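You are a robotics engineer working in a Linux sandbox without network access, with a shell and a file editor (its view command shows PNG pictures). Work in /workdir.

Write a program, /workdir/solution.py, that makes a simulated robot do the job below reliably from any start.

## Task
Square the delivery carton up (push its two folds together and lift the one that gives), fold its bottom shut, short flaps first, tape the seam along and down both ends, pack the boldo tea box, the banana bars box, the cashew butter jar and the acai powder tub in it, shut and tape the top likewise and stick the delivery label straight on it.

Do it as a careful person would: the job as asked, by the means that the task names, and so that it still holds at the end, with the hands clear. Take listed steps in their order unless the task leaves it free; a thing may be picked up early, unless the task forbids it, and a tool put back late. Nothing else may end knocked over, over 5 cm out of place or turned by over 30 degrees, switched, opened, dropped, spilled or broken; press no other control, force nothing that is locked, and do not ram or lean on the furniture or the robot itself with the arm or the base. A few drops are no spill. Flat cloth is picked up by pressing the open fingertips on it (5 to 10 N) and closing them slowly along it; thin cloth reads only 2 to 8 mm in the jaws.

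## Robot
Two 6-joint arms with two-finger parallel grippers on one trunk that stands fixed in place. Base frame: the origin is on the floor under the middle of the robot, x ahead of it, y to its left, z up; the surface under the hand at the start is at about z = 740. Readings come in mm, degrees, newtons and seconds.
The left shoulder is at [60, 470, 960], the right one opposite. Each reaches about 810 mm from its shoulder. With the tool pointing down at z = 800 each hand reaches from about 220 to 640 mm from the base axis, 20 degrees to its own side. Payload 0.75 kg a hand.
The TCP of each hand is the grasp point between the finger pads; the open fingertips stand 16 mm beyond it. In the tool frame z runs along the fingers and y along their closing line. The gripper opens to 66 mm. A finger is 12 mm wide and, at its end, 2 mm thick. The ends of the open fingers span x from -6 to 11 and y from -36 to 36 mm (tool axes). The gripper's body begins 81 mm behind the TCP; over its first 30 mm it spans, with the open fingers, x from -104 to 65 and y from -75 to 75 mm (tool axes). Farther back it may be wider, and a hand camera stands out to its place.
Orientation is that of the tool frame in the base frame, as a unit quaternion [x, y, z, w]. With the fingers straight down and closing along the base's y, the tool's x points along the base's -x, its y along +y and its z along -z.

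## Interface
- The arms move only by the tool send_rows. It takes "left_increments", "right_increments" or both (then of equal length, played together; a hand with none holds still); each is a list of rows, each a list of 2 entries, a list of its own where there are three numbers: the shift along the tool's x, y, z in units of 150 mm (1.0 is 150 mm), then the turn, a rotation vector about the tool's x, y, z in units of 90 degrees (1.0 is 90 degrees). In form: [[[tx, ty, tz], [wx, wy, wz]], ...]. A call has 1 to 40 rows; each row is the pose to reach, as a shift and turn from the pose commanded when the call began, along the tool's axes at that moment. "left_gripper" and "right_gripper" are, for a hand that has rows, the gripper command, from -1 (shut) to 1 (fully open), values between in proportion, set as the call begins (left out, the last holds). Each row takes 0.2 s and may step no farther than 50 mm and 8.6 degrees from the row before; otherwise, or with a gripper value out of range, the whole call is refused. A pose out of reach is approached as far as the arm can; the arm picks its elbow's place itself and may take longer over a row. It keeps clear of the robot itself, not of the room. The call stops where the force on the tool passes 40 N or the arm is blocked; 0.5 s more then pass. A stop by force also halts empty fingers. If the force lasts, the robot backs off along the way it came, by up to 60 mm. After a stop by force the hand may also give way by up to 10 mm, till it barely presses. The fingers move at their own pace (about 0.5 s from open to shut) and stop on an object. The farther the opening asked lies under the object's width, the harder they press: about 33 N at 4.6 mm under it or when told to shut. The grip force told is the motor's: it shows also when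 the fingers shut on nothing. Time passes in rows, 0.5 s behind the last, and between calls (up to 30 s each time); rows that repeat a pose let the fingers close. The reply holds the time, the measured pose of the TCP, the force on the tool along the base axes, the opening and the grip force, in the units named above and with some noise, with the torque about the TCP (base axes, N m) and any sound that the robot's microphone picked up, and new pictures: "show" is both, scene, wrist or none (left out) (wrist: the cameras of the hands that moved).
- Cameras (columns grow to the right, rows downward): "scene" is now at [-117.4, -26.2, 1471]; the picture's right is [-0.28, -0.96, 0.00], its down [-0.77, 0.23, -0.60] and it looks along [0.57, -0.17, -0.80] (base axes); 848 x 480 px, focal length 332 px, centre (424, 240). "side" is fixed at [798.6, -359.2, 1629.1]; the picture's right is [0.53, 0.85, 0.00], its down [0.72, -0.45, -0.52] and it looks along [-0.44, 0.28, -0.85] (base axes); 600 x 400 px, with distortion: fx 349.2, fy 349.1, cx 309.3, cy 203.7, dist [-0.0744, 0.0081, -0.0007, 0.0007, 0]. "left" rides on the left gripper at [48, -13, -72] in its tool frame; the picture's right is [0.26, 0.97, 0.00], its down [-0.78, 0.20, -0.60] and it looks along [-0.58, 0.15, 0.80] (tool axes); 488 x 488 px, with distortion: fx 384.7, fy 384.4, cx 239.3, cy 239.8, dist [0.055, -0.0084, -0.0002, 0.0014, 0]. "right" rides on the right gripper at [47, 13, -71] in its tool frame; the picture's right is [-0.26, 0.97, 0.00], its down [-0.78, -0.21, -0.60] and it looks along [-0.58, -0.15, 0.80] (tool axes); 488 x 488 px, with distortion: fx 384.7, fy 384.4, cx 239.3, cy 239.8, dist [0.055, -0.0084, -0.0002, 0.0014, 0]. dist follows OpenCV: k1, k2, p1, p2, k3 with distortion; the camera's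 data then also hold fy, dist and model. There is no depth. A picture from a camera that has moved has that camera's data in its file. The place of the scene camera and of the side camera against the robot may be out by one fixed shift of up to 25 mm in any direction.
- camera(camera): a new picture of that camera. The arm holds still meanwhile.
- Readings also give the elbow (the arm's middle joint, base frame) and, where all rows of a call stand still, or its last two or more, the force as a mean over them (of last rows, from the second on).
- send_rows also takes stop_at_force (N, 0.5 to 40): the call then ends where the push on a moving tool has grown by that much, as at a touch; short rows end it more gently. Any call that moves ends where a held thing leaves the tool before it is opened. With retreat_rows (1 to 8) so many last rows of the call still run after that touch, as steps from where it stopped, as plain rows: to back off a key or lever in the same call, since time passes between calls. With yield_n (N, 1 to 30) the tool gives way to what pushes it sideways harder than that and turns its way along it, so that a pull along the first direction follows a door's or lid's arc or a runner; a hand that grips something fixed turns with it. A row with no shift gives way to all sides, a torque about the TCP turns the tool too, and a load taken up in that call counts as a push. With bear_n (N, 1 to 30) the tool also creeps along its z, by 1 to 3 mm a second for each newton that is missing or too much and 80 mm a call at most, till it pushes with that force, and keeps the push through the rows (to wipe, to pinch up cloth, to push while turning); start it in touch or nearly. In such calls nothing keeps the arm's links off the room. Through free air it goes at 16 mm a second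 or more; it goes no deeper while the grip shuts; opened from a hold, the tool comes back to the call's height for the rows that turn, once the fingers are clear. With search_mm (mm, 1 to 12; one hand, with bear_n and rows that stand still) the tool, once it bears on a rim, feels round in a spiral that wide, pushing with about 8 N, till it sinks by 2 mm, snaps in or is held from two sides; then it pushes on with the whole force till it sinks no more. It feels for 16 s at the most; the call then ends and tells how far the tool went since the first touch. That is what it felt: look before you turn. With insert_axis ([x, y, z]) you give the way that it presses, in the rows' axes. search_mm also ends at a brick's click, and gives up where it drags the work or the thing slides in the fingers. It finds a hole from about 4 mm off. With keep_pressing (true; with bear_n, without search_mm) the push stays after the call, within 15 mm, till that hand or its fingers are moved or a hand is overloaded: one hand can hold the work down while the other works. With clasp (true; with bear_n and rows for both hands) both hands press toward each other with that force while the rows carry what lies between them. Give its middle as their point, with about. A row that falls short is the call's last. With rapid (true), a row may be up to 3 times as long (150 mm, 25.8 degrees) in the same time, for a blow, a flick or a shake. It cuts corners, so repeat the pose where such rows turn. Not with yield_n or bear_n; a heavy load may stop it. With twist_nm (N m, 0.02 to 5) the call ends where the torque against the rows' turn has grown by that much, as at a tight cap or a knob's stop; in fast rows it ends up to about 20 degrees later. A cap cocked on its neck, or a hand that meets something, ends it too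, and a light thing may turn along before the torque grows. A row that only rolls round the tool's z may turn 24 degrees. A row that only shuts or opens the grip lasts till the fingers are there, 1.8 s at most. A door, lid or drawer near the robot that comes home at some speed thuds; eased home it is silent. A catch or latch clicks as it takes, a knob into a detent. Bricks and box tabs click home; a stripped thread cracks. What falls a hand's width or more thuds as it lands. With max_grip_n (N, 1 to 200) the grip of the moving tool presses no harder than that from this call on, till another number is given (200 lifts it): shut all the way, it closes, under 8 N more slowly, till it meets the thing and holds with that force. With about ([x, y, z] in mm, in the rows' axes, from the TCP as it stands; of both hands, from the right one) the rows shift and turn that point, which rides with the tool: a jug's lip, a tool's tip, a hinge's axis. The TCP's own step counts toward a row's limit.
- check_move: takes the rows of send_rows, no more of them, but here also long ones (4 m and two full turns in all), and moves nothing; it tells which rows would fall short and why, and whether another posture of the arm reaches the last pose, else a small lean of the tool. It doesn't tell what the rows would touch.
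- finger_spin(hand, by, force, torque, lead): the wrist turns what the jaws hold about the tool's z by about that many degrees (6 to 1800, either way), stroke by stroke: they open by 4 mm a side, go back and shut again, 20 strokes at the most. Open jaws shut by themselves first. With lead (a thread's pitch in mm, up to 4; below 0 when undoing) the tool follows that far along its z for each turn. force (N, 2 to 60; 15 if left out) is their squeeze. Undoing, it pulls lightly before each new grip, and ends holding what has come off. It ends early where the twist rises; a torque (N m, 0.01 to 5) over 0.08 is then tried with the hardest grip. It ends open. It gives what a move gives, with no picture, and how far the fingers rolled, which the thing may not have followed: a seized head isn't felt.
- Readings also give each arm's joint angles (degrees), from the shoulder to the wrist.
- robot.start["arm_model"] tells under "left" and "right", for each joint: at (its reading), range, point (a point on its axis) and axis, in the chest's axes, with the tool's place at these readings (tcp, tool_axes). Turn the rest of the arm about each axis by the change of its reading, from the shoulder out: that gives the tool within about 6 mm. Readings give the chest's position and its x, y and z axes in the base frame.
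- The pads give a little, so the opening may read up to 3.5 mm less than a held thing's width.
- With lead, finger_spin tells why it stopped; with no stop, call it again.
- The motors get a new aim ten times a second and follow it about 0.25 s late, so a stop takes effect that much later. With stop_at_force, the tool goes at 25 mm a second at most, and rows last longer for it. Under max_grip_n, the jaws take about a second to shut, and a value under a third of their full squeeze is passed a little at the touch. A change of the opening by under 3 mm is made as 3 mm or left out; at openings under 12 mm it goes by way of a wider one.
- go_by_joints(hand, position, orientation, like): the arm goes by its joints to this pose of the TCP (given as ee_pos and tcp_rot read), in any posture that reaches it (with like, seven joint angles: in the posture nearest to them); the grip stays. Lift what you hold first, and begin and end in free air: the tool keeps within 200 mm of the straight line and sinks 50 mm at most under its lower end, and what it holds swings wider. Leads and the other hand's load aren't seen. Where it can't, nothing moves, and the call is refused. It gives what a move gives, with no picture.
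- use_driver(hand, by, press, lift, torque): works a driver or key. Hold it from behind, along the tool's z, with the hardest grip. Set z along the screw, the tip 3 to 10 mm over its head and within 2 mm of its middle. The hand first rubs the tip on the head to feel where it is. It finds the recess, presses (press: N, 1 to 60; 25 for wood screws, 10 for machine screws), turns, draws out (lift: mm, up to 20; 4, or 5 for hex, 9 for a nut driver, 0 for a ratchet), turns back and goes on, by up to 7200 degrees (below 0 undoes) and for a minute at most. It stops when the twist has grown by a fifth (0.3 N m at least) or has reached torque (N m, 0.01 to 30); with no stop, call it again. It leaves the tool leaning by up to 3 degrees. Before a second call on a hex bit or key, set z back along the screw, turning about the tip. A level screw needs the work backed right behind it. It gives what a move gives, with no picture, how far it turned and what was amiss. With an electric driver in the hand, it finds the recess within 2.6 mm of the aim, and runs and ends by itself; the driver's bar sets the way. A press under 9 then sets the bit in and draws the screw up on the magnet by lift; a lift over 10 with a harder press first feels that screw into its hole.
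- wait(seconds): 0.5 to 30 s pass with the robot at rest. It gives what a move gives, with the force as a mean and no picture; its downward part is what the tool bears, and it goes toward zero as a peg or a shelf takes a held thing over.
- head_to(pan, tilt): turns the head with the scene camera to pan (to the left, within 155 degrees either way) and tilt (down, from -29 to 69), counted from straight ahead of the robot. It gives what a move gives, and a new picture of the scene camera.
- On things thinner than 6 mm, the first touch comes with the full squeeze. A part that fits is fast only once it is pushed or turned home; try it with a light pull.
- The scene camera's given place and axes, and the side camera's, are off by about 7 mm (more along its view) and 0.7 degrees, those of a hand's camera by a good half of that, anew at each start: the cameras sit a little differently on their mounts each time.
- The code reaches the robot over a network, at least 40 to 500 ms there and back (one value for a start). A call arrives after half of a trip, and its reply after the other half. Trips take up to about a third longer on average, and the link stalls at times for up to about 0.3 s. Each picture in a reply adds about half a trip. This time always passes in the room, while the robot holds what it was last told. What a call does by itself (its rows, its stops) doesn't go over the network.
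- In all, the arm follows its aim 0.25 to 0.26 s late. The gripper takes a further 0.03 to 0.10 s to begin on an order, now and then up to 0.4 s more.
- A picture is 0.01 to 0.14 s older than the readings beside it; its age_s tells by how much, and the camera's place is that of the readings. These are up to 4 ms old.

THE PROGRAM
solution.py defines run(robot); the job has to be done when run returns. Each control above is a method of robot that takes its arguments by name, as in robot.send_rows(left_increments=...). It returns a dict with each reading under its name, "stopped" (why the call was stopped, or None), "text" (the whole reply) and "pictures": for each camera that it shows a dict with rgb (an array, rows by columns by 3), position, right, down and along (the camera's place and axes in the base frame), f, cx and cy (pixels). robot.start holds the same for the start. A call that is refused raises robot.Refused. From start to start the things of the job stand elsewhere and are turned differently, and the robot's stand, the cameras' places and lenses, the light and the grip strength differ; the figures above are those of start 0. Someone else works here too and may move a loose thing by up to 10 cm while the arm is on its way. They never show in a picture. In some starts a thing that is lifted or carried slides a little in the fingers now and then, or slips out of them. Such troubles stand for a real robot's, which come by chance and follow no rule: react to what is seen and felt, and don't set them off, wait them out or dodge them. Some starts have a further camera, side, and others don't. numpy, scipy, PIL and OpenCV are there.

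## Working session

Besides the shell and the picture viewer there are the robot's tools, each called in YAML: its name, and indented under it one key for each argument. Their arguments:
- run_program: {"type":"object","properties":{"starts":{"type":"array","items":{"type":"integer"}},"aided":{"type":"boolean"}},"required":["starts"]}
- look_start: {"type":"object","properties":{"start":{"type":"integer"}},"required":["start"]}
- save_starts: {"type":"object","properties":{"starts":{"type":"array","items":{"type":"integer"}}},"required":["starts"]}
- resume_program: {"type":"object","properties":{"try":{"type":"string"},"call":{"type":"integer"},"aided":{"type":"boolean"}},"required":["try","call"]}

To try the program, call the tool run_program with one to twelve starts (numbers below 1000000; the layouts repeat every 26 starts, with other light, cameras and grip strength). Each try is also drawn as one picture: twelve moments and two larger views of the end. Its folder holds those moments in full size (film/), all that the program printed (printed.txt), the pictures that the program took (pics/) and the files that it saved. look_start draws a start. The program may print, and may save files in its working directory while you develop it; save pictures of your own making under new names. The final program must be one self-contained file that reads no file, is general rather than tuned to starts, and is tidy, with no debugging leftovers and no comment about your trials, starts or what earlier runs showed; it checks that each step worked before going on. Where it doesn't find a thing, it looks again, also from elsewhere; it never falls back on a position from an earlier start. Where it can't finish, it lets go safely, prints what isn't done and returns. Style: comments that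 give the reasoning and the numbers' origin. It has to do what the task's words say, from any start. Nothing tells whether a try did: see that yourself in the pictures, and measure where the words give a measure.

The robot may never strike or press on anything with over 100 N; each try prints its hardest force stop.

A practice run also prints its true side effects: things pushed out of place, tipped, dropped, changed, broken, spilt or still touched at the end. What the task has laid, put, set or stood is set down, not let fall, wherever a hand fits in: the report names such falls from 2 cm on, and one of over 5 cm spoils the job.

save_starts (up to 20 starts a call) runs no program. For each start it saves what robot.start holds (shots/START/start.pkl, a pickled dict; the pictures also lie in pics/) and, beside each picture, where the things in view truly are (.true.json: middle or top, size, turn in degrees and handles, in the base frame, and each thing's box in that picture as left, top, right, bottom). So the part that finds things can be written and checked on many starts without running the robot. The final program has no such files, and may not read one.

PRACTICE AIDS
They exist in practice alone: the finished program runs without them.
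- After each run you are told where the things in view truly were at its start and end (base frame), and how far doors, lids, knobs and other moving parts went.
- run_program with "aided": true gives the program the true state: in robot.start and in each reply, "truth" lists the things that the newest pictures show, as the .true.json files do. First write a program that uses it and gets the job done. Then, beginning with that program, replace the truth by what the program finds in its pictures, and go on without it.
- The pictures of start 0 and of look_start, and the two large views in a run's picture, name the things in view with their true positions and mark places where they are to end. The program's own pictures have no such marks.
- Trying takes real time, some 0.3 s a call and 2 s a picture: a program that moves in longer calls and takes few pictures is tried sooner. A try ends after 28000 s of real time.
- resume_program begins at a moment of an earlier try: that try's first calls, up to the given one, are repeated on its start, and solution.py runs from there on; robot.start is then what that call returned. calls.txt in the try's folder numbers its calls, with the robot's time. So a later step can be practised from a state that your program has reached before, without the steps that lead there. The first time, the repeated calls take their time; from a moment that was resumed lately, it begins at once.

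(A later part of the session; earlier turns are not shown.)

run_program:
  starts: [7,15,19,1,4,6,9,10,12,13]
  aided: true

```text
start 7: the program ran to its end; ended at 1632 s after 877 calls; force stops 0; side effects: none; picture: runs/083_start7/film.png
truly, at the start (base frame, mm): boldo tea box middle [347.0, -28.0, 770.0], turned -78.0 degrees; delivery carton inside top [396.0, -294.0, 818.0], turned -110.0 degrees; banana bars box middle [447.0, -5.0, 761.0], turned 104.0 degrees; cashew butter jar middle [470.0, 106.0, 773.0], turned -88.0 degrees; acai powder tub middle [427.0, 206.0, 777.0], turned -84.0 degrees; delivery label middle [602.0, -29.0, 815.0], turned -64.0 degrees; delivery carton back wall middle [386.0, -450.0, 751.0], turned to 178.0 degrees (shut 90.0, open 0.0); delivery carton back top flap middle [469.0, -481.0, 751.0], turned to 0.0 degrees (shut 90.0, open 0.0); delivery carton right wall middle [374.0, -483.0, 744.0], turned to 2.0 degrees (shut 90.0, open 0.0); delivery carton back bottom flap middle [302.0, -419.0, 751.0], turned to 0.0 degrees (shut 90.0, open 0.0); delivery carton right top flap middle [453.0, -512.0, 744.0], turned to -0.0 degrees (shut 90.0, open 0.0); delivery carton left wall middle [450.0, -276.0, 748.0], turned to 2.0 degrees (shut 90.0, open 0.0); delivery carton front top flap middle [521.0, -340.0, 742.0], turned to 0.0 degrees (shut 90.0, open 0.0); delivery carton front bottom flap middle [354.0, -279.0, 742.0], turned to 0.0 degrees (shut 90.0, open 0.0); delivery carton left top flap middle [529.0, -306.0, 748.0], turned to 0.0 degrees (shut 90.0, open 0.0); delivery carton left bottom flap middle [370.0, -247.0, 748.0], turned to 0.0 degrees (shut 90.0, open 0.0)
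truly, at the end (base frame, mm): boldo tea box middle [381.0, -102.0, 777.0], turned -121.0 degrees; delivery carton inside top [436.0, -147.0, 748.0], turned -28.0 degrees; banana bars box middle [495.0, -162.0, 768.0], turned 61.0 degrees; cashew butter jar middle [418.0, -178.0, 776.0], turned 122.0 degrees; acai powder tub middle [451.0, -113.0, 781.0], turned -51.0 degrees; delivery label middle [450.0, -114.0, 845.0], turned -117.0 degrees
truly, parts that move: delivery carton back wall turns from 90 (shut) to 0 (open) degrees: 178 at the start, 45 to 178 on the way, 92.5 at the end; delivery carton back top flap turns from 90 (shut) to 0 (open) degrees: 0 at the start, -1.3 to 90.3 on the way, 90.2 at the end; delivery carton right wall turns from 90 (shut) to 0 (open) degrees: 2 at the start, 2 to 135 on the way, 87.5 at the end; delivery carton back bottom flap turns from 90 (shut) to 0 (open) degrees: 0 at the start, -3.1 to 90.3 on the way, 89.9 at the end; delivery carton right top flap turns from 90 (shut) to 0 (open) degrees: -0 at the start, -0 to 101.1 on the way, 89.9 at the end; delivery carton left wall turns from 90 (shut) to 0 (open) degrees: 2 at the start, 2 to 135 on the way, 87.5 at the end; delivery carton front top flap turns from 90 (shut) to 0 (open) degrees: 0 at the start, -5.3 to 90.3 on the way, 90.3 at the end; delivery carton front bottom flap turns from 90 (shut) to 0 (open) degrees: 0 at the start, -0.1 to 90.3 on the way, 89.9 at the end

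start 15: the program ran to its end; ended at 364 s after 193 calls; force stops 1, the hardest at 40 N; side effects: none; picture: runs/083_start15/film.png
truly, at the start (base frame, mm): delivery carton middle [456.0, -224.0, 742.0], turned -54.0 degrees; boldo tea box middle [323.0, 72.0, 770.0], turned 3.0 degrees; delivery carton inside top [421.0, -250.0, 818.0], turned -54.0 degrees; banana bars box middle [447.0, -17.0, 761.0], turned 129.0 degrees; cashew butter jar middle [327.0, 189.0, 773.0], turned 18.0 degrees; acai powder tub middle [470.0, 207.0, 777.0], turned -107.0 degrees; delivery label middle [587.0, 48.0, 815.0], turned -73.0 degrees; delivery carton left bottom flap middle [367.0, -246.0, 748.0], turned to 0.0 degrees (shut 90.0, open 0.0); delivery carton front bottom flap middle [385.0, -276.0, 742.0], turned to 0.0 degrees (shut 90.0, open 0.0); delivery carton left wall middle [436.0, -195.0, 748.0], turned to 2.0 degrees (shut 90.0, open 0.0); delivery carton back bottom flap middle [474.0, -397.0, 751.0], turned to 0.0 degrees (shut 90.0, open 0.0); delivery carton back wall middle [546.0, -344.0, 751.0], turned to 178.0 degrees (shut 90.0, open 0.0); delivery carton left top flap middle [504.0, -145.0, 748.0], turned to 0.0 degrees (shut 90.0, open 0.0); delivery carton front top flap middle [528.0, -171.0, 742.0], turned to 0.0 degrees (shut 90.0, open 0.0); delivery carton back top flap middle [617.0, -291.0, 751.0], turned to 0.0 degrees (shut 90.0, open 0.0); label feeder middle [611.0, 55.0, 777.0], turned -73.0 degrees
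truly, at the end (base frame, mm): boldo tea box middle [391.0, 367.0, 770.0], turned 7.0 degrees; delivery carton inside top [349.0, -208.0, 819.0], turned -77.0 degrees; banana bars box middle [553.0, 347.0, 761.0], turned 141.0 degrees; cashew butter jar middle [327.0, 189.0, 773.0], turned 18.0 degrees; acai powder tub middle [470.0, 207.0, 777.0], turned -107.0 degrees; delivery label middle [587.0, 48.0, 815.0], turned -73.0 degrees
truly, parts that move: delivery carton left bottom flap turns from 90 (shut) to 0 (open) degrees: 0 at the start, 0 to 0 on the way, 0 at the end; delivery carton front bottom flap turns from 90 (shut) to 0 (open) degrees: 0 at the start, 0 to 0.1 on the way, 0.1 at the end; delivery carton left wall turns from 90 (shut) to 0 (open) degrees: 2 at the start, 2 to 12.2 on the way, 2 at the end; delivery carton back bottom flap turns from 90 (shut) to 0 (open) degrees: 0 at the start, 0 to 0.5 on the way, 0.5 at the end; delivery carton back wall turns from 90 (shut) to 0 (open) degrees: 178 at the start, 167.8 to 178 on the way, 178 at the end; delivery carton left top flap turns from 90 (shut) to 0 (open) degrees: 0 at the start, 0 to 0 on the way, 0 at the end; delivery carton front top flap turns from 90 (shut) to 0 (open) degrees: 0 at the start, 0 to 0.1 on the way, 0.1 at the end; delivery carton back top flap turns from 90 (shut) to 0 (open) degrees: 0 at the start, 0 to 0 on the way, 0 at the end

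start 19: the program ran to its end; ended at 1218 s after 786 calls; force stops 0; side effects: none; picture: runs/083_start19/film.png
truly, at the start (base frame, mm): delivery carton middle [390.0, -133.0, 742.0], turned -74.0 degrees; boldo tea box middle [394.0, 66.0, 770.0], turned -109.0 degrees; delivery carton inside top [347.0, -145.0, 818.0], turned -74.0 degrees; banana bars box middle [529.0, 83.0, 761.0], turned 62.0 degrees; cashew butter jar middle [401.0, 183.0, 773.0], turned -109.0 degrees; acai powder tub middle [446.0, 281.0, 777.0], turned 71.0 degrees; delivery label middle [657.0, 156.0, 815.0], turned -83.0 degrees; delivery carton left bottom flap middle [298.0, -123.0, 748.0], turned to 0.0 degrees (shut 90.0, open 0.0); delivery carton left wall middle [380.0, -99.0, 748.0], turned to 2.0 degrees (shut 90.0, open 0.0); delivery carton front bottom flap middle [304.0, -157.0, 742.0], turned to 0.0 degrees (shut 90.0, open 0.0); delivery carton left top flap middle [462.0, -76.0, 748.0], turned to 0.0 degrees (shut 90.0, open 0.0); delivery carton front top flap middle [475.0, -109.0, 742.0], turned to 0.0 degrees (shut 90.0, open 0.0); delivery carton back bottom flap middle [345.0, -302.0, 751.0], turned to 0.0 degrees (shut 90.0, open 0.0); delivery carton back wall middle [431.0, -277.0, 751.0], turned to 178.0 degrees (shut 90.0, open 0.0); delivery carton back top flap middle [516.0, -253.0, 751.0], turned to 0.0 degrees (shut 90.0, open 0.0)
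truly, at the end (base frame, mm): boldo tea box middle [384.0, -100.0, 777.0], turned -121.0 degrees; delivery carton inside top [437.0, -145.0, 748.0], turned -29.0 degrees; banana bars box middle [490.0, -162.0, 768.0], turned 62.0 degrees; cashew butter jar middle [421.0, -176.0, 776.0], turned 103.0 degrees; acai powder tub middle [456.0, -109.0, 781.0], turned 40.0 degrees; delivery label middle [449.0, -115.0, 845.0], turned -119.0 degrees
truly, parts that move: delivery carton left bottom flap turns from 90 (shut) to 0 (open) degrees: 0 at the start, 0 to 104.7 on the way, 89.7 at the end; delivery carton left wall turns from 90 (shut) to 0 (open) degrees: 2 at the start, 2 to 135 on the way, 87.6 at the end; delivery carton front bottom flap turns from 90 (shut) to 0 (open) degrees: 0 at the start, 0 to 90.3 on the way, 90 at the end; delivery carton left top flap turns from 90 (shut) to 0 (open) degrees: 0 at the start, -0.9 to 95.7 on the way, 89.9 at the end; delivery carton front top flap turns from 90 (shut) to 0 (open) degrees: 0 at the start, -5.1 to 90.3 on the way, 90.3 at the end; delivery carton back bottom flap turns from 90 (shut) to 0 (open) degrees: 0 at the start, -2.2 to 90.3 on the way, 90 at the end; delivery carton back wall turns from 90 (shut) to 0 (open) degrees: 178 at the start, 45 to 178 on the way, 92.4 at the end; delivery carton back top flap turns from 90 (shut) to 0 (open) degrees: 0 at the start, -0.7 to 90.3 on the way, 90.2 at the end

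start 1: the program ran to its end; ended at 1221 s after 895 calls; force stops 0; side effects: none; picture: runs/083_start1/film.png
truly, at the start (base frame, mm): delivery carton middle [439.0, -197.0, 742.0], turned -102.0 degrees; boldo tea box middle [357.0, -24.0, 770.0], turned 172.0 degrees; delivery carton inside top [396.0, -187.0, 818.0], turned -102.0 degrees; banana bars box middle [502.0, 0.0, 761.0], turned 114.0 degrees; cashew butter jar middle [419.0, 119.0, 773.0], turned 64.0 degrees; acai powder tub middle [509.0, 125.0, 777.0], turned -25.0 degrees; delivery label middle [618.0, 61.0, 815.0], turned -102.0 degrees; delivery carton back bottom flap middle [321.0, -325.0, 751.0], turned to 0.0 degrees (shut 90.0, open 0.0); delivery carton front bottom flap middle [352.0, -178.0, 742.0], turned to 0.0 degrees (shut 90.0, open 0.0); delivery carton left bottom flap middle [364.0, -145.0, 748.0], turned to 0.0 degrees (shut 90.0, open 0.0); delivery carton back wall middle [407.0, -343.0, 751.0], turned to 178.0 degrees (shut 90.0, open 0.0); delivery carton left wall middle [447.0, -163.0, 748.0], turned to 2.0 degrees (shut 90.0, open 0.0); delivery carton back top flap middle [494.0, -362.0, 751.0], turned to 0.0 degrees (shut 90.0, open 0.0); delivery carton left top flap middle [530.0, -181.0, 748.0], turned to 0.0 degrees (shut 90.0, open 0.0); delivery carton front top flap middle [526.0, -216.0, 742.0], turned to 0.0 degrees (shut 90.0, open 0.0); leaflet middle [715.0, -333.0, 873.0], turned -102.0 degrees
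truly, at the end (base frame, mm): delivery carton middle [478.0, -78.0, 792.0], turned -29.0 degrees; boldo tea box middle [389.0, -100.0, 777.0], turned 59.0 degrees; delivery carton inside top [441.0, -145.0, 748.0], turned -29.0 degrees; banana bars box middle [492.0, -160.0, 768.0], turned 60.0 degrees; cashew butter jar middle [423.0, -179.0, 776.0], turned -168.0 degrees; acai powder tub middle [457.0, -112.0, 781.0], turned -56.0 degrees; delivery label middle [456.0, -111.0, 845.0], turned -118.0 degrees; green tape gun middle [390.0, -580.0, 769.0], turned -1.0 degrees; delivery carton back top flap middle [427.0, -181.0, 843.0], turned to 90.2 degrees (shut 90.0, open 0.0)
truly, parts that move: delivery carton back bottom flap turns from 90 (shut) to 0 (open) degrees: 0 at the start, -2.7 to 90.3 on the way, 90 at the end; delivery carton front bottom flap turns from 90 (shut) to 0 (open) degrees: 0 at the start, 0 to 90.5 on the way, 90 at the end; delivery carton left bottom flap turns from 90 (shut) to 0 (open) degrees: 0 at the start, 0 to 105.9 on the way, 89.7 at the end; delivery carton back wall turns from 90 (shut) to 0 (open) degrees: 178 at the start, 45 to 178 on the way, 91.8 at the end; delivery carton left wall turns from 90 (shut) to 0 (open) degrees: 2 at the start, 2 to 135 on the way, 88.2 at the end; delivery carton back top flap turns from 90 (shut) to 0 (open) degrees: 0 at the start, -7.4 to 90.3 on the way, 90.2 at the end; delivery carton left top flap turns from 90 (shut) to 0 (open) degrees: 0 at the start, 0 to 99.7 on the way, 90 at the end; delivery carton front top flap turns from 90 (shut) to 0 (open) degrees: 0 at the start, -6.9 to 90.3 on the way, 90.3 at the end

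start 4: the program ran to its end; ended at 1435 s after 1028 calls; force stops 1, the hardest at 41 N; side effects: none; picture: runs/083_start4/film.png
truly, at the start (base frame, mm): delivery carton middle [342.0, -188.0, 742.0], turned -92.0 degrees; boldo tea box middle [301.0, 87.0, 770.0], turned 76.0 degrees; delivery carton inside top [297.0, -186.0, 818.0], turned -92.0 degrees; banana bars box middle [373.0, -23.0, 761.0], turned 0.0 degrees; cashew butter jar middle [477.0, -22.0, 773.0], turned -114.0 degrees; acai powder tub middle [413.0, 158.0, 777.0], turned 64.0 degrees; delivery label middle [580.0, 87.0, 815.0], turned -71.0 degrees; delivery carton back wall middle [337.0, -338.0, 751.0], turned to 178.0 degrees (shut 90.0, open 0.0); delivery carton back top flap middle [426.0, -340.0, 751.0], turned to 0.0 degrees (shut 90.0, open 0.0); delivery carton left wall middle [343.0, -153.0, 748.0], turned to 2.0 degrees (shut 90.0, open 0.0); delivery carton front top flap middle [431.0, -191.0, 742.0], turned to 0.0 degrees (shut 90.0, open 0.0); delivery carton back bottom flap middle [248.0, -335.0, 751.0], turned to 0.0 degrees (shut 90.0, open 0.0); delivery carton left top flap middle [428.0, -155.0, 748.0], turned to 0.0 degrees (shut 90.0, open 0.0); delivery carton front bottom flap middle [253.0, -185.0, 742.0], turned to 0.0 degrees (shut 90.0, open 0.0); delivery carton left bottom flap middle [258.0, -150.0, 748.0], turned to 0.0 degrees (shut 90.0, open 0.0); label feeder middle [605.0, 95.0, 777.0], turned -71.0 degrees
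truly, at the end (base frame, mm): delivery carton middle [467.0, -84.0, 792.0], turned -28.0 degrees; banana bars box middle [489.0, -164.0, 768.0], turned -118.0 degrees; cashew butter jar middle [413.0, -185.0, 776.0], turned 15.0 degrees; acai powder tub middle [448.0, -120.0, 781.0], turned 125.0 degrees; delivery label middle [580.0, 87.0, 815.0], turned -71.0 degrees
truly, parts that move: delivery carton back wall turns from 90 (shut) to 0 (open) degrees: 178 at the start, 45 to 178 on the way, 92.5 at the end; delivery carton back top flap turns from 90 (shut) to 0 (open) degrees: 0 at the start, -1 to 90.3 on the way, 90.2 at the end; delivery carton left wall turns from 90 (shut) to 0 (open) degrees: 2 at the start, 2 to 135 on the way, 87.5 at the end; delivery carton front top flap turns from 90 (shut) to 0 (open) degrees: 0 at the start, -5.2 to 90.3 on the way, 90.3 at the end; delivery carton back bottom flap turns from 90 (shut) to 0 (open) degrees: 0 at the start, -2.4 to 90.3 on the way, 90 at the end; delivery carton left top flap turns from 90 (shut) to 0 (open) degrees: 0 at the start, -0.5 to 93 on the way, 90 at the end; delivery carton front bottom flap turns from 90 (shut) to 0 (open) degrees: 0 at the start, 0 to 90.3 on the way, 90 at the end; delivery carton left bottom flap turns from 90 (shut) to 0 (open) degrees: 0 at the start, 0 to 101.3 on the way, 89.7 at the end

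start 6: the program ran to its end; ended at 1652 s after 1204 calls; force stops 0; side effects: none; picture: runs/083_start6/film.png
truly, at the start (base frame, mm): boldo tea box middle [333.0, 28.0, 770.0], turned 166.0 degrees; delivery carton inside top [421.0, -263.0, 818.0], turned -119.0 degrees; banana bars box middle [427.0, -89.0, 761.0], turned 172.0 degrees; cashew butter jar middle [307.0, 166.0, 773.0], turned 167.0 degrees; acai powder tub middle [512.0, 145.0, 777.0], turned 1.0 degrees; delivery label middle [513.0, 19.0, 815.0], turned -93.0 degrees; label feeder middle [539.0, 18.0, 777.0], turned -93.0 degrees; delivery carton front bottom flap middle [382.0, -242.0, 742.0], turned to 0.0 degrees (shut 90.0, open 0.0); delivery carton left bottom flap middle [402.0, -213.0, 748.0], turned to 0.0 degrees (shut 90.0, open 0.0); delivery carton back bottom flap middle [309.0, -372.0, 751.0], turned to 0.0 degrees (shut 90.0, open 0.0); delivery carton left wall middle [477.0, -254.0, 748.0], turned to 2.0 degrees (shut 90.0, open 0.0); delivery carton back wall middle [386.0, -416.0, 751.0], turned to 178.0 degrees (shut 90.0, open 0.0); delivery carton right bottom flap middle [295.0, -405.0, 744.0], turned to -0.0 degrees (shut 90.0, open 0.0); delivery carton right wall middle [369.0, -447.0, 744.0], turned to 2.0 degrees (shut 90.0, open 0.0); delivery carton left top flap middle [551.0, -296.0, 748.0], turned to 0.0 degrees (shut 90.0, open 0.0); delivery carton front top flap middle [537.0, -328.0, 742.0], turned to 0.0 degrees (shut 90.0, open 0.0)
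truly, at the end (base frame, mm): boldo tea box middle [370.0, -106.0, 777.0], turned 62.0 degrees; delivery carton inside top [428.0, -152.0, 748.0], turned -29.0 degrees; banana bars box middle [487.0, -170.0, 768.0], turned 61.0 degrees; acai powder tub middle [443.0, -116.0, 781.0], turned 52.0 degrees; delivery label middle [513.0, 19.0, 815.0], turned -93.0 degrees
truly, parts that move: delivery carton front bottom flap turns from 90 (shut) to 0 (open) degrees: 0 at the start, -1.5 to 90.3 on the way, 90 at the end; delivery carton left bottom flap turns from 90 (shut) to 0 (open) degrees: 0 at the start, 0 to 105.2 on the way, 89.7 at the end; delivery carton back bottom flap turns from 90 (shut) to 0 (open) degrees: 0 at the start, -2.8 to 90.3 on the way, 90 at the end; delivery carton left wall turns from 90 (shut) to 0 (open) degrees: 2 at the start, 2 to 135 on the way, 87.6 at the end; delivery carton back wall turns from 90 (shut) to 0 (open) degrees: 178 at the start, 45 to 178 on the way, 92.4 at the end; delivery carton right bottom flap turns from 90 (shut) to 0 (open) degrees: -0 at the start, -1.3 to 104.4 on the way, 89.7 at the end; delivery carton right wall turns from 90 (shut) to 0 (open) degrees: 2 at the start, 2 to 135 on the way, 87.6 at the end; delivery carton left top flap turns from 90 (shut) to 0 (open) degrees: 0 at the start, 0 to 97.3 on the way, 90 at the end

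start 9: the program ran to its end; ended at 407 s after 199 calls; force stops 0; side effects: none; picture: runs/083_start9/film.png
truly, at the start (base frame, mm): delivery carton middle [510.0, -129.0, 742.0], turned -101.0 degrees; boldo tea box middle [404.0, 315.0, 770.0], turned -38.0 degrees; delivery carton inside top [466.0, -121.0, 818.0], turned -101.0 degrees; banana bars box middle [444.0, 167.0, 761.0], turned 180.0 degrees; cashew butter jar middle [488.0, 85.0, 773.0], turned 94.0 degrees; acai powder tub middle [361.0, 38.0, 777.0], turned -105.0 degrees; delivery label middle [685.0, 147.0, 815.0], turned -89.0 degrees; delivery carton back bottom flap middle [394.0, -260.0, 751.0], turned to 0.0 degrees (shut 90.0, open 0.0); delivery carton front bottom flap middle [422.0, -113.0, 742.0], turned to 0.0 degrees (shut 90.0, open 0.0); delivery carton back wall middle [481.0, -276.0, 751.0], turned to 178.0 degrees (shut 90.0, open 0.0); delivery carton left bottom flap middle [433.0, -79.0, 748.0], turned to 0.0 degrees (shut 90.0, open 0.0); delivery carton left wall middle [516.0, -95.0, 748.0], turned to 2.0 degrees (shut 90.0, open 0.0); delivery carton back top flap middle [569.0, -293.0, 751.0], turned to 0.0 degrees (shut 90.0, open 0.0); delivery carton front top flap middle [597.0, -146.0, 742.0], turned to 0.0 degrees (shut 90.0, open 0.0); delivery carton left top flap middle [600.0, -111.0, 748.0], turned to 0.0 degrees (shut 90.0, open 0.0); green tape gun middle [538.0, -516.0, 769.0], turned 16.0 degrees
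truly, at the end (base frame, mm): delivery carton middle [463.0, -133.0, 742.0], turned -92.0 degrees; boldo tea box middle [404.0, 315.0, 770.0], turned -38.0 degrees; delivery carton inside top [419.0, -132.0, 818.0], turned -92.0 degrees; banana bars box middle [444.0, 167.0, 761.0], turned 180.0 degrees; cashew butter jar middle [426.0, 451.0, 773.0], turned -163.0 degrees; acai powder tub middle [524.0, 412.0, 777.0], turned -72.0 degrees; delivery label middle [685.0, 147.0, 815.0], turned -90.0 degrees
truly, parts that move: delivery carton back bottom flap turns from 90 (shut) to 0 (open) degrees: 0 at the start, 0 to 0 on the way, 0 at the end; delivery carton front bottom flap turns from 90 (shut) to 0 (open) degrees: 0 at the start, 0 to 0 on the way, 0 at the end; delivery carton back wall turns from 90 (shut) to 0 (open) degrees: 178 at the start, 113.2 to 178 on the way, 177.9 at the end; delivery carton left bottom flap turns from 90 (shut) to 0 (open) degrees: 0 at the start, 0 to 0 on the way, 0 at the end; delivery carton left wall turns from 90 (shut) to 0 (open) degrees: 2 at the start, 2 to 66.8 on the way, 2.1 at the end; delivery carton back top flap turns from 90 (shut) to 0 (open) degrees: 0 at the start, 0 to 0 on the way, 0 at the end; delivery carton front top flap turns from 90 (shut) to 0 (open) degrees: 0 at the start, 0 to 0.6 on the way, 0.4 at the end; delivery carton left top flap turns from 90 (shut) to 0 (open) degrees: 0 at the start, 0 to 0 on the way, 0 at the end

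start 10: the program ran to its end; ended at 668 s after 410 calls; force stops 0; side effects: none; picture: runs/083_start10/film.png
truly, at the start (base frame, mm): delivery carton middle [545.0, -190.0, 742.0], turned -89.0 degrees; boldo tea box middle [445.0, 222.0, 770.0], turned -172.0 degrees; delivery carton inside top [501.0, -190.0, 818.0], turned -89.0 degrees; banana bars box middle [550.0, 33.0, 761.0], turned -116.0 degrees; cashew butter jar middle [375.0, -81.0, 773.0], turned -157.0 degrees; acai powder tub middle [559.0, 241.0, 777.0], turned -137.0 degrees; delivery label middle [663.0, 101.0, 815.0], turned -89.0 degrees; delivery carton left bottom flap middle [460.0, -155.0, 748.0], turned to 0.0 degrees (shut 90.0, open 0.0); delivery carton front bottom flap middle [457.0, -190.0, 742.0], turned to 0.0 degrees (shut 90.0, open 0.0); delivery carton back bottom flap middle [458.0, -340.0, 751.0], turned to 0.0 degrees (shut 90.0, open 0.0); delivery carton left wall middle [545.0, -155.0, 748.0], turned to 2.0 degrees (shut 90.0, open 0.0); delivery carton back wall middle [547.0, -340.0, 751.0], turned to 178.0 degrees (shut 90.0, open 0.0)
truly, at the end (base frame, mm): delivery carton middle [498.0, -208.0, 792.0], turned -27.0 degrees; boldo tea box middle [414.0, -234.0, 777.0], turned 65.0 degrees; delivery carton inside top [463.0, -277.0, 748.0], turned -27.0 degrees; banana bars box middle [570.0, 101.0, 761.0], turned -115.0 degrees; cashew butter jar middle [435.0, 352.0, 773.0], turned -129.0 degrees; acai powder tub middle [559.0, 241.0, 777.0], turned -137.0 degrees; delivery label middle [663.0, 101.0, 815.0], turned -89.0 degrees; delivery carton back top flap middle [434.0, -349.0, 881.0], turned to -1.1 degrees (shut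 90.0, open 0.0); delivery carton left top flap middle [366.0, -228.0, 877.0], turned to -0.6 degrees (shut 90.0, open 0.0); delivery carton front top flap middle [498.0, -208.0, 881.0], turned to 0.4 degrees (shut 90.0, open 0.0); delivery carton back wall middle [435.0, -348.0, 792.0], turned to 92.6 degrees (shut 90.0, open 0.0)
truly, parts that move: delivery carton left bottom flap turns from 90 (shut) to 0 (open) degrees: 0 at the start, 0 to 105.7 on the way, 89.9 at the end; delivery carton front bottom flap turns from 90 (shut) to 0 (open) degrees: 0 at the start, 0 to 90.4 on the way, 90.2 at the end; delivery carton back bottom flap turns from 90 (shut) to 0 (open) degrees: 0 at the start, -2.9 to 90.3 on the way, 90.2 at the end; delivery carton left wall turns from 90 (shut) to 0 (open) degrees: 2 at the start, 2 to 135 on the way, 87.4 at the end; delivery carton back wall turns from 90 (shut) to 0 (open) degrees: 178 at the start, 45 to 178 on the way, 92.6 at the end; delivery carton left top flap turns from 90 (shut) to 0 (open) degrees: 0 at the start, -0.6 to 0 on the way, -0.6 at the end; delivery carton front top flap turns from 90 (shut) to 0 (open) degrees: 0 at the start, -1.1 to 2.2 on the way, 0.4 at the end; delivery carton back top flap turns from 90 (shut) to 0 (open) degrees: 0 at the start, -1.1 to 2.6 on the way, -1.1 at the end

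start 12: the program ran to its end; ended at 1388 s after 803 calls; force stops 0; side effects: none; picture: runs/083_start12/film.png
truly, at the start (base frame, mm): delivery carton middle [457.0, -182.0, 742.0], turned -91.0 degrees; boldo tea box middle [366.0, 257.0, 770.0], turned -120.0 degrees; delivery carton inside top [413.0, -182.0, 818.0], turned -91.0 degrees; banana bars box middle [463.0, 54.0, 761.0], turned -57.0 degrees; cashew butter jar middle [334.0, 24.0, 773.0], turned -71.0 degrees; acai powder tub middle [525.0, 237.0, 777.0], turned 113.0 degrees; delivery label middle [580.0, 106.0, 815.0], turned -91.0 degrees; delivery carton front bottom flap middle [368.0, -181.0, 742.0], turned to 0.0 degrees (shut 90.0, open 0.0); delivery carton left bottom flap middle [373.0, -146.0, 748.0], turned to 0.0 degrees (shut 90.0, open 0.0); delivery carton left wall middle [457.0, -147.0, 748.0], turned to 2.0 degrees (shut 90.0, open 0.0); delivery carton back bottom flap middle [367.0, -331.0, 751.0], turned to 0.0 degrees (shut 90.0, open 0.0); delivery carton back wall middle [455.0, -332.0, 751.0], turned to 178.0 degrees (shut 90.0, open 0.0); delivery carton front top flap middle [546.0, -183.0, 742.0], turned to 0.0 degrees (shut 90.0, open 0.0); delivery carton left top flap middle [542.0, -148.0, 748.0], turned to 0.0 degrees (shut 90.0, open 0.0); delivery carton back top flap middle [544.0, -333.0, 751.0], turned to 0.0 degrees (shut 90.0, open 0.0); leaflet middle [755.0, -261.0, 873.0], turned -91.0 degrees
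truly, at the end (base frame, mm): delivery carton middle [468.0, -68.0, 793.0], turned -27.0 degrees; boldo tea box middle [382.0, -94.0, 777.0], turned 60.0 degrees; delivery carton inside top [434.0, -137.0, 748.0], turned -27.0 degrees; banana bars box middle [490.0, -153.0, 768.0], turned -116.0 degrees; cashew butter jar middle [420.0, -172.0, 776.0], turned 160.0 degrees; acai powder tub middle [448.0, -104.0, 781.0], turned 131.0 degrees; delivery label middle [445.0, -106.0, 845.0], turned -114.0 degrees; green tape gun middle [482.0, -571.0, 769.0], turned 11.0 degrees
truly, parts that move: delivery carton front bottom flap turns from 90 (shut) to 0 (open) degrees: 0 at the start, 0 to 90.4 on the way, 89.9 at the end; delivery carton left bottom flap turns from 90 (shut) to 0 (open) degrees: 0 at the start, 0 to 106.9 on the way, 89.7 at the end; delivery carton left wall turns from 90 (shut) to 0 (open) degrees: 2 at the start, 2 to 135 on the way, 87.5 at the end; delivery carton back bottom flap turns from 90 (shut) to 0 (open) degrees: 0 at the start, -2.6 to 90.3 on the way, 89.9 at the end; delivery carton back wall turns from 90 (shut) to 0 (open) degrees: 178 at the start, 45 to 178 on the way, 92.5 at the end; delivery carton front top flap turns from 90 (shut) to 0 (open) degrees: 0 at the start, -5.3 to 90.3 on the way, 90.3 at the end; delivery carton left top flap turns from 90 (shut) to 0 (open) degrees: 0 at the start, 0 to 94.3 on the way, 90 at the end; delivery carton back top flap turns from 90 (shut) to 0 (open) degrees: 0 at the start, -1.1 to 90.3 on the way, 90.2 at the end

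start 13: the program ran to its end; ended at 1355 s after 849 calls; force stops 0; side effects: none; picture: runs/083_start13/film.png
truly, at the start (base frame, mm): delivery carton middle [424.0, -277.0, 742.0], turned -103.0 degrees; boldo tea box middle [368.0, -18.0, 770.0], turned -111.0 degrees; delivery carton inside top [381.0, -267.0, 818.0], turned -103.0 degrees; banana bars box middle [461.0, -52.0, 761.0], turned -113.0 degrees; cashew butter jar middle [510.0, 61.0, 773.0], turned -111.0 degrees; acai powder tub middle [425.0, 162.0, 777.0], turned 59.0 degrees; delivery label middle [625.0, 53.0, 815.0], turned -102.0 degrees; delivery carton left wall middle [432.0, -243.0, 748.0], turned to 2.0 degrees (shut 90.0, open 0.0); delivery carton left bottom flap middle [349.0, -224.0, 748.0], turned to 0.0 degrees (shut 90.0, open 0.0); delivery carton back wall middle [391.0, -423.0, 751.0], turned to 178.0 degrees (shut 90.0, open 0.0); delivery carton left top flap middle [515.0, -262.0, 748.0], turned to 0.0 degrees (shut 90.0, open 0.0); delivery carton front top flap middle [511.0, -297.0, 742.0], turned to 0.0 degrees (shut 90.0, open 0.0); delivery carton front bottom flap middle [338.0, -257.0, 742.0], turned to 0.0 degrees (shut 90.0, open 0.0); delivery carton back top flap middle [478.0, -443.0, 751.0], turned to 0.0 degrees (shut 90.0, open 0.0); delivery carton back bottom flap middle [304.0, -403.0, 751.0], turned to 0.0 degrees (shut 90.0, open 0.0); label feeder middle [650.0, 48.0, 777.0], turned -102.0 degrees
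truly, at the end (base frame, mm): delivery carton middle [464.0, -75.0, 793.0], turned -27.0 degrees; boldo tea box middle [376.0, -100.0, 777.0], turned -118.0 degrees; delivery carton inside top [429.0, -143.0, 748.0], turned -27.0 degrees; banana bars box middle [486.0, -157.0, 768.0], turned -116.0 degrees; cashew butter jar middle [413.0, -175.0, 776.0], turned 17.0 degrees; acai powder tub middle [446.0, -111.0, 781.0], turned 96.0 degrees; delivery label middle [438.0, -113.0, 845.0], turned -114.0 degrees
truly, parts that move: delivery carton left wall turns from 90 (shut) to 0 (open) degrees: 2 at the start, 2 to 135 on the way, 87.5 at the end; delivery carton left bottom flap turns from 90 (shut) to 0 (open) degrees: 0 at the start, 0 to 104.2 on the way, 89.7 at the end; delivery carton back wall turns from 90 (shut) to 0 (open) degrees: 178 at the start, 45 to 178 on the way, 92.5 at the end; delivery carton left top flap turns from 90 (shut) to 0 (open) degrees: 0 at the start, -0.4 to 99.3 on the way, 90 at the end; delivery carton front top flap turns from 90 (shut) to 0 (open) degrees: 0 at the start, -6.9 to 90.3 on the way, 90.3 at the end; delivery carton front bottom flap turns from 90 (shut) to 0 (open) degrees: 0 at the start, 0 to 90.3 on the way, 90 at the end; delivery carton back top flap turns from 90 (shut) to 0 (open) degrees: 0 at the start, -0.6 to 90.3 on the way, 90.2 at the end; delivery carton back bottom flap turns from 90 (shut) to 0 (open) degrees: 0 at the start, -2.5 to 90.3 on the way, 90 at the end
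```

```bash
cd /workdir && ./sm 083 | cut -c1-220 | head -120
```

```text
--- 083_start1: 0 1 2 3 4 5 6 7 8 9 9 10 11 12  END #891 t1217 real 2438
9 #625   the acai powder tub has not reached the carton's floor < pack:2290
--- 083_start10: 0 1 1 2 3 4 5 6 7 7 7  END #406 t652 real 1377
1 #73   the banana bars box has been moved < confirm < reach < take < shift < aside < <genexpr> < make_room < drag < square:1937
7 #401   the left hand has no room or reach for its next move < choose < choose < plan < pack:2280
7 #401   the left hand has no room or reach for its next move < choose < choose < plan < pack:2280
7 #401   the left hand has no room or reach for its next move < choose < choose < plan < pack:2280
--- 083_start12: 0 1 2 3 4 5 6 7 8 9 10 11 12  END #799 t1382 real 2719
--- 083_start13: 0 1 2 3 4 5 6 7 8 9 10 11 12  END #845 t1349 real 2661
--- 083_start15: 0 1 1 1  END #189 t358 real 680
1 #84   a move was stopped: stopped in row 3 (left hand): the held thing left the tool; the commanded pose is now the measured one < lose_track < play < move < do < do < take < shift < aside
1 #177   the flat carton does not open < square:1954
1 #177   a move was stopped: stopped in row 7 (right hand): the force on the tool passed its limit at 40 N (the readings are from after the stop); the commanded pose is now the measured one 
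1 #177 PRINT Gave up, as a move was stopped: stopped in row 7 (right hand): the force on the tool passed its limit at 40 N (the readings are from after the stop); the commanded pose is now t
--- 083_start19: 0 1 2 3 4 5 6 6 7 8 9 10 11 12  END #782 t1212 real 2417
6 #365   the boldo tea box has been moved < confirm < reach < take < pack:2282
--- 083_start4: 0 1 1 2 3 4 5 6 7 8 9 10 11 11 11  END #1024 t1428 real 3049
1 #146   a move was stopped: stopped in row 5 (right hand): the force on the tool passed its limit at 41 N (the readings are from after the stop); the commanded pose is now the measured one 
11 #807   the tape did not take from end to end < tape:2237
11 #914   the tape did not take from end to end < tape:2237
11 #1020   the tape did not take from end to end < tape:2237
--- 083_start6: 0 1 2 3 4 4 4 5 6 7 8 9 10 11 11 11  END #1200 t1645 real 3583
4 #365   the tape did not take from end to end < tape:2237
4 #461   the tape did not take from end to end < tape:2237
11 #980   the tape did not take from end to end < tape:2237
11 #1090   the tape did not take from end to end < tape:2237
--- 083_start7: 0 1 2 3 4 4 5 6 7 8 9 10 11 12  END #873 t1625 real 3112
4 #294   the tape gun has slipped in the fingers < check_gun < check_gun < tape:2220
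--- 083_start9: 0 1 1 1  END #195 t399 real 716
1 #113   the carton has slipped from under the fingers < square:1960
1 #149   the carton is not where it should be < follow < see_corner < square:1959
1 #186   the carton is not where it should be < follow < drag < square:1937
1 #186 PRINT Gave up, as the carton is not where it should be. Not done: square the carton up; stand it bottom up; shut the bottom; tape the bottom; turn the carton over; pack the boldo tea 
```

```bash
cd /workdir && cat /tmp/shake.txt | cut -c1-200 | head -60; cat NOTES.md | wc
```

```text
0: == 12 stick the label on #341 t807 real 29 shifts 5 | END #370 t867 real 30
1: == 12 stick the label on #365 t851 real 27 shifts 6 | END #408 t945 real 29
2: == 12 stick the label on #364 t874 real 31 shifts 6 | END #393 t935 real 32
3: == 12 stick the label on #385 t894 real 31 shifts 8 | END #414 t954 real 32
4: == 12 stick the label on #402 t919 real 42 shifts 8 | END #431 t978 real 43
5: == 12 stick the label on #354 t831 real 33 shifts 6 | END #397 t927 real 37
6: == 12 stick the label on #380 t894 real 44 shifts 7 | END #423 t989 real 47
7: == 12 stick the label on #394 t910 real 37 shifts 8 | END #441 t1012 real 40
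8: == 12 stick the label on #375 t852 real 40 shifts 6 | END #404 t912 real 41
9: == 12 stick the label on #346 t794 real 32 shifts 4 | END #389 t889 real 35
10: == 12 stick the label on #359 t834 real 210 shifts 5 |   EXC sol.Trouble: the left hand has no room or reach for its next move < choose:625 < choose:2453 < stick_label:2325 < go:2507
  WHY left ['over', 'lay', 'peel', 'away'] 0 reachable of 1 []
    [('over', 587), ('lay', 586), ('lay', 583), ('lay', 582), ('lay', 582), ('lay', 585), ('peel', 577), '[-74,49,-172]', ('away', 552)]
    [('over', 587), ('lay', 586), ('lay', 583), ('lay', 582), ('lay', 582), ('lay', 585), '[108,-49,3]', '[106,-49,8]', '[107,-51,7]']
END #367 t851 real 213
11: == 12 stick the label on #355 t828 real 223 shifts 5 | END #384 t887 real 224
12: == 12 stick the label on #352 t815 real 52 shifts 6 | END #381 t874 real 54
13: == 12 stick the label on #399 t921 real 50 shifts 9 | END #435 t1000 real 51
14: == 12 stick the label on #366 t853 real 38 shifts 6 | END #395 t913 real 39
15: == 12 stick the label on #355 t831 real 36 shifts 6 | END #386 t900 real 38
16: == 12 stick the label on #354 t828 real 43 shifts 5 | END #383 t886 real 45
17: == 12 stick the label on #385 t901 real 65 shifts 7 | END #421 t980 real 67
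18: == 12 stick the label on #349 t824 real 44 shifts 6 | END #378 t883 real 47
19: == 12 stick the label on #355 t821 real 43 shifts 5 | END #398 t916 real 46
20: == 12 stick the label on #360 t851 real 49 shifts 6 | END #389 t911 real 50
21: == 12 stick the label on #368 t856 real 43 shifts 7 | END #409 t951 real 46
22: == 12 stick the label on #377 t880 real 41 shifts 6 | END #418 t972 real 44
23: == 12 stick the label on #375 t867 real 33 shifts 7 | END #404 t927 real 34
24: == 12 stick the label on #373 t871 real 38 shifts 6 | END #402 t931 real 39
25: == 12 stick the label on #361 t838 real 33 shifts 6 | END #390 t898 real 34
     95    2877   16835
```

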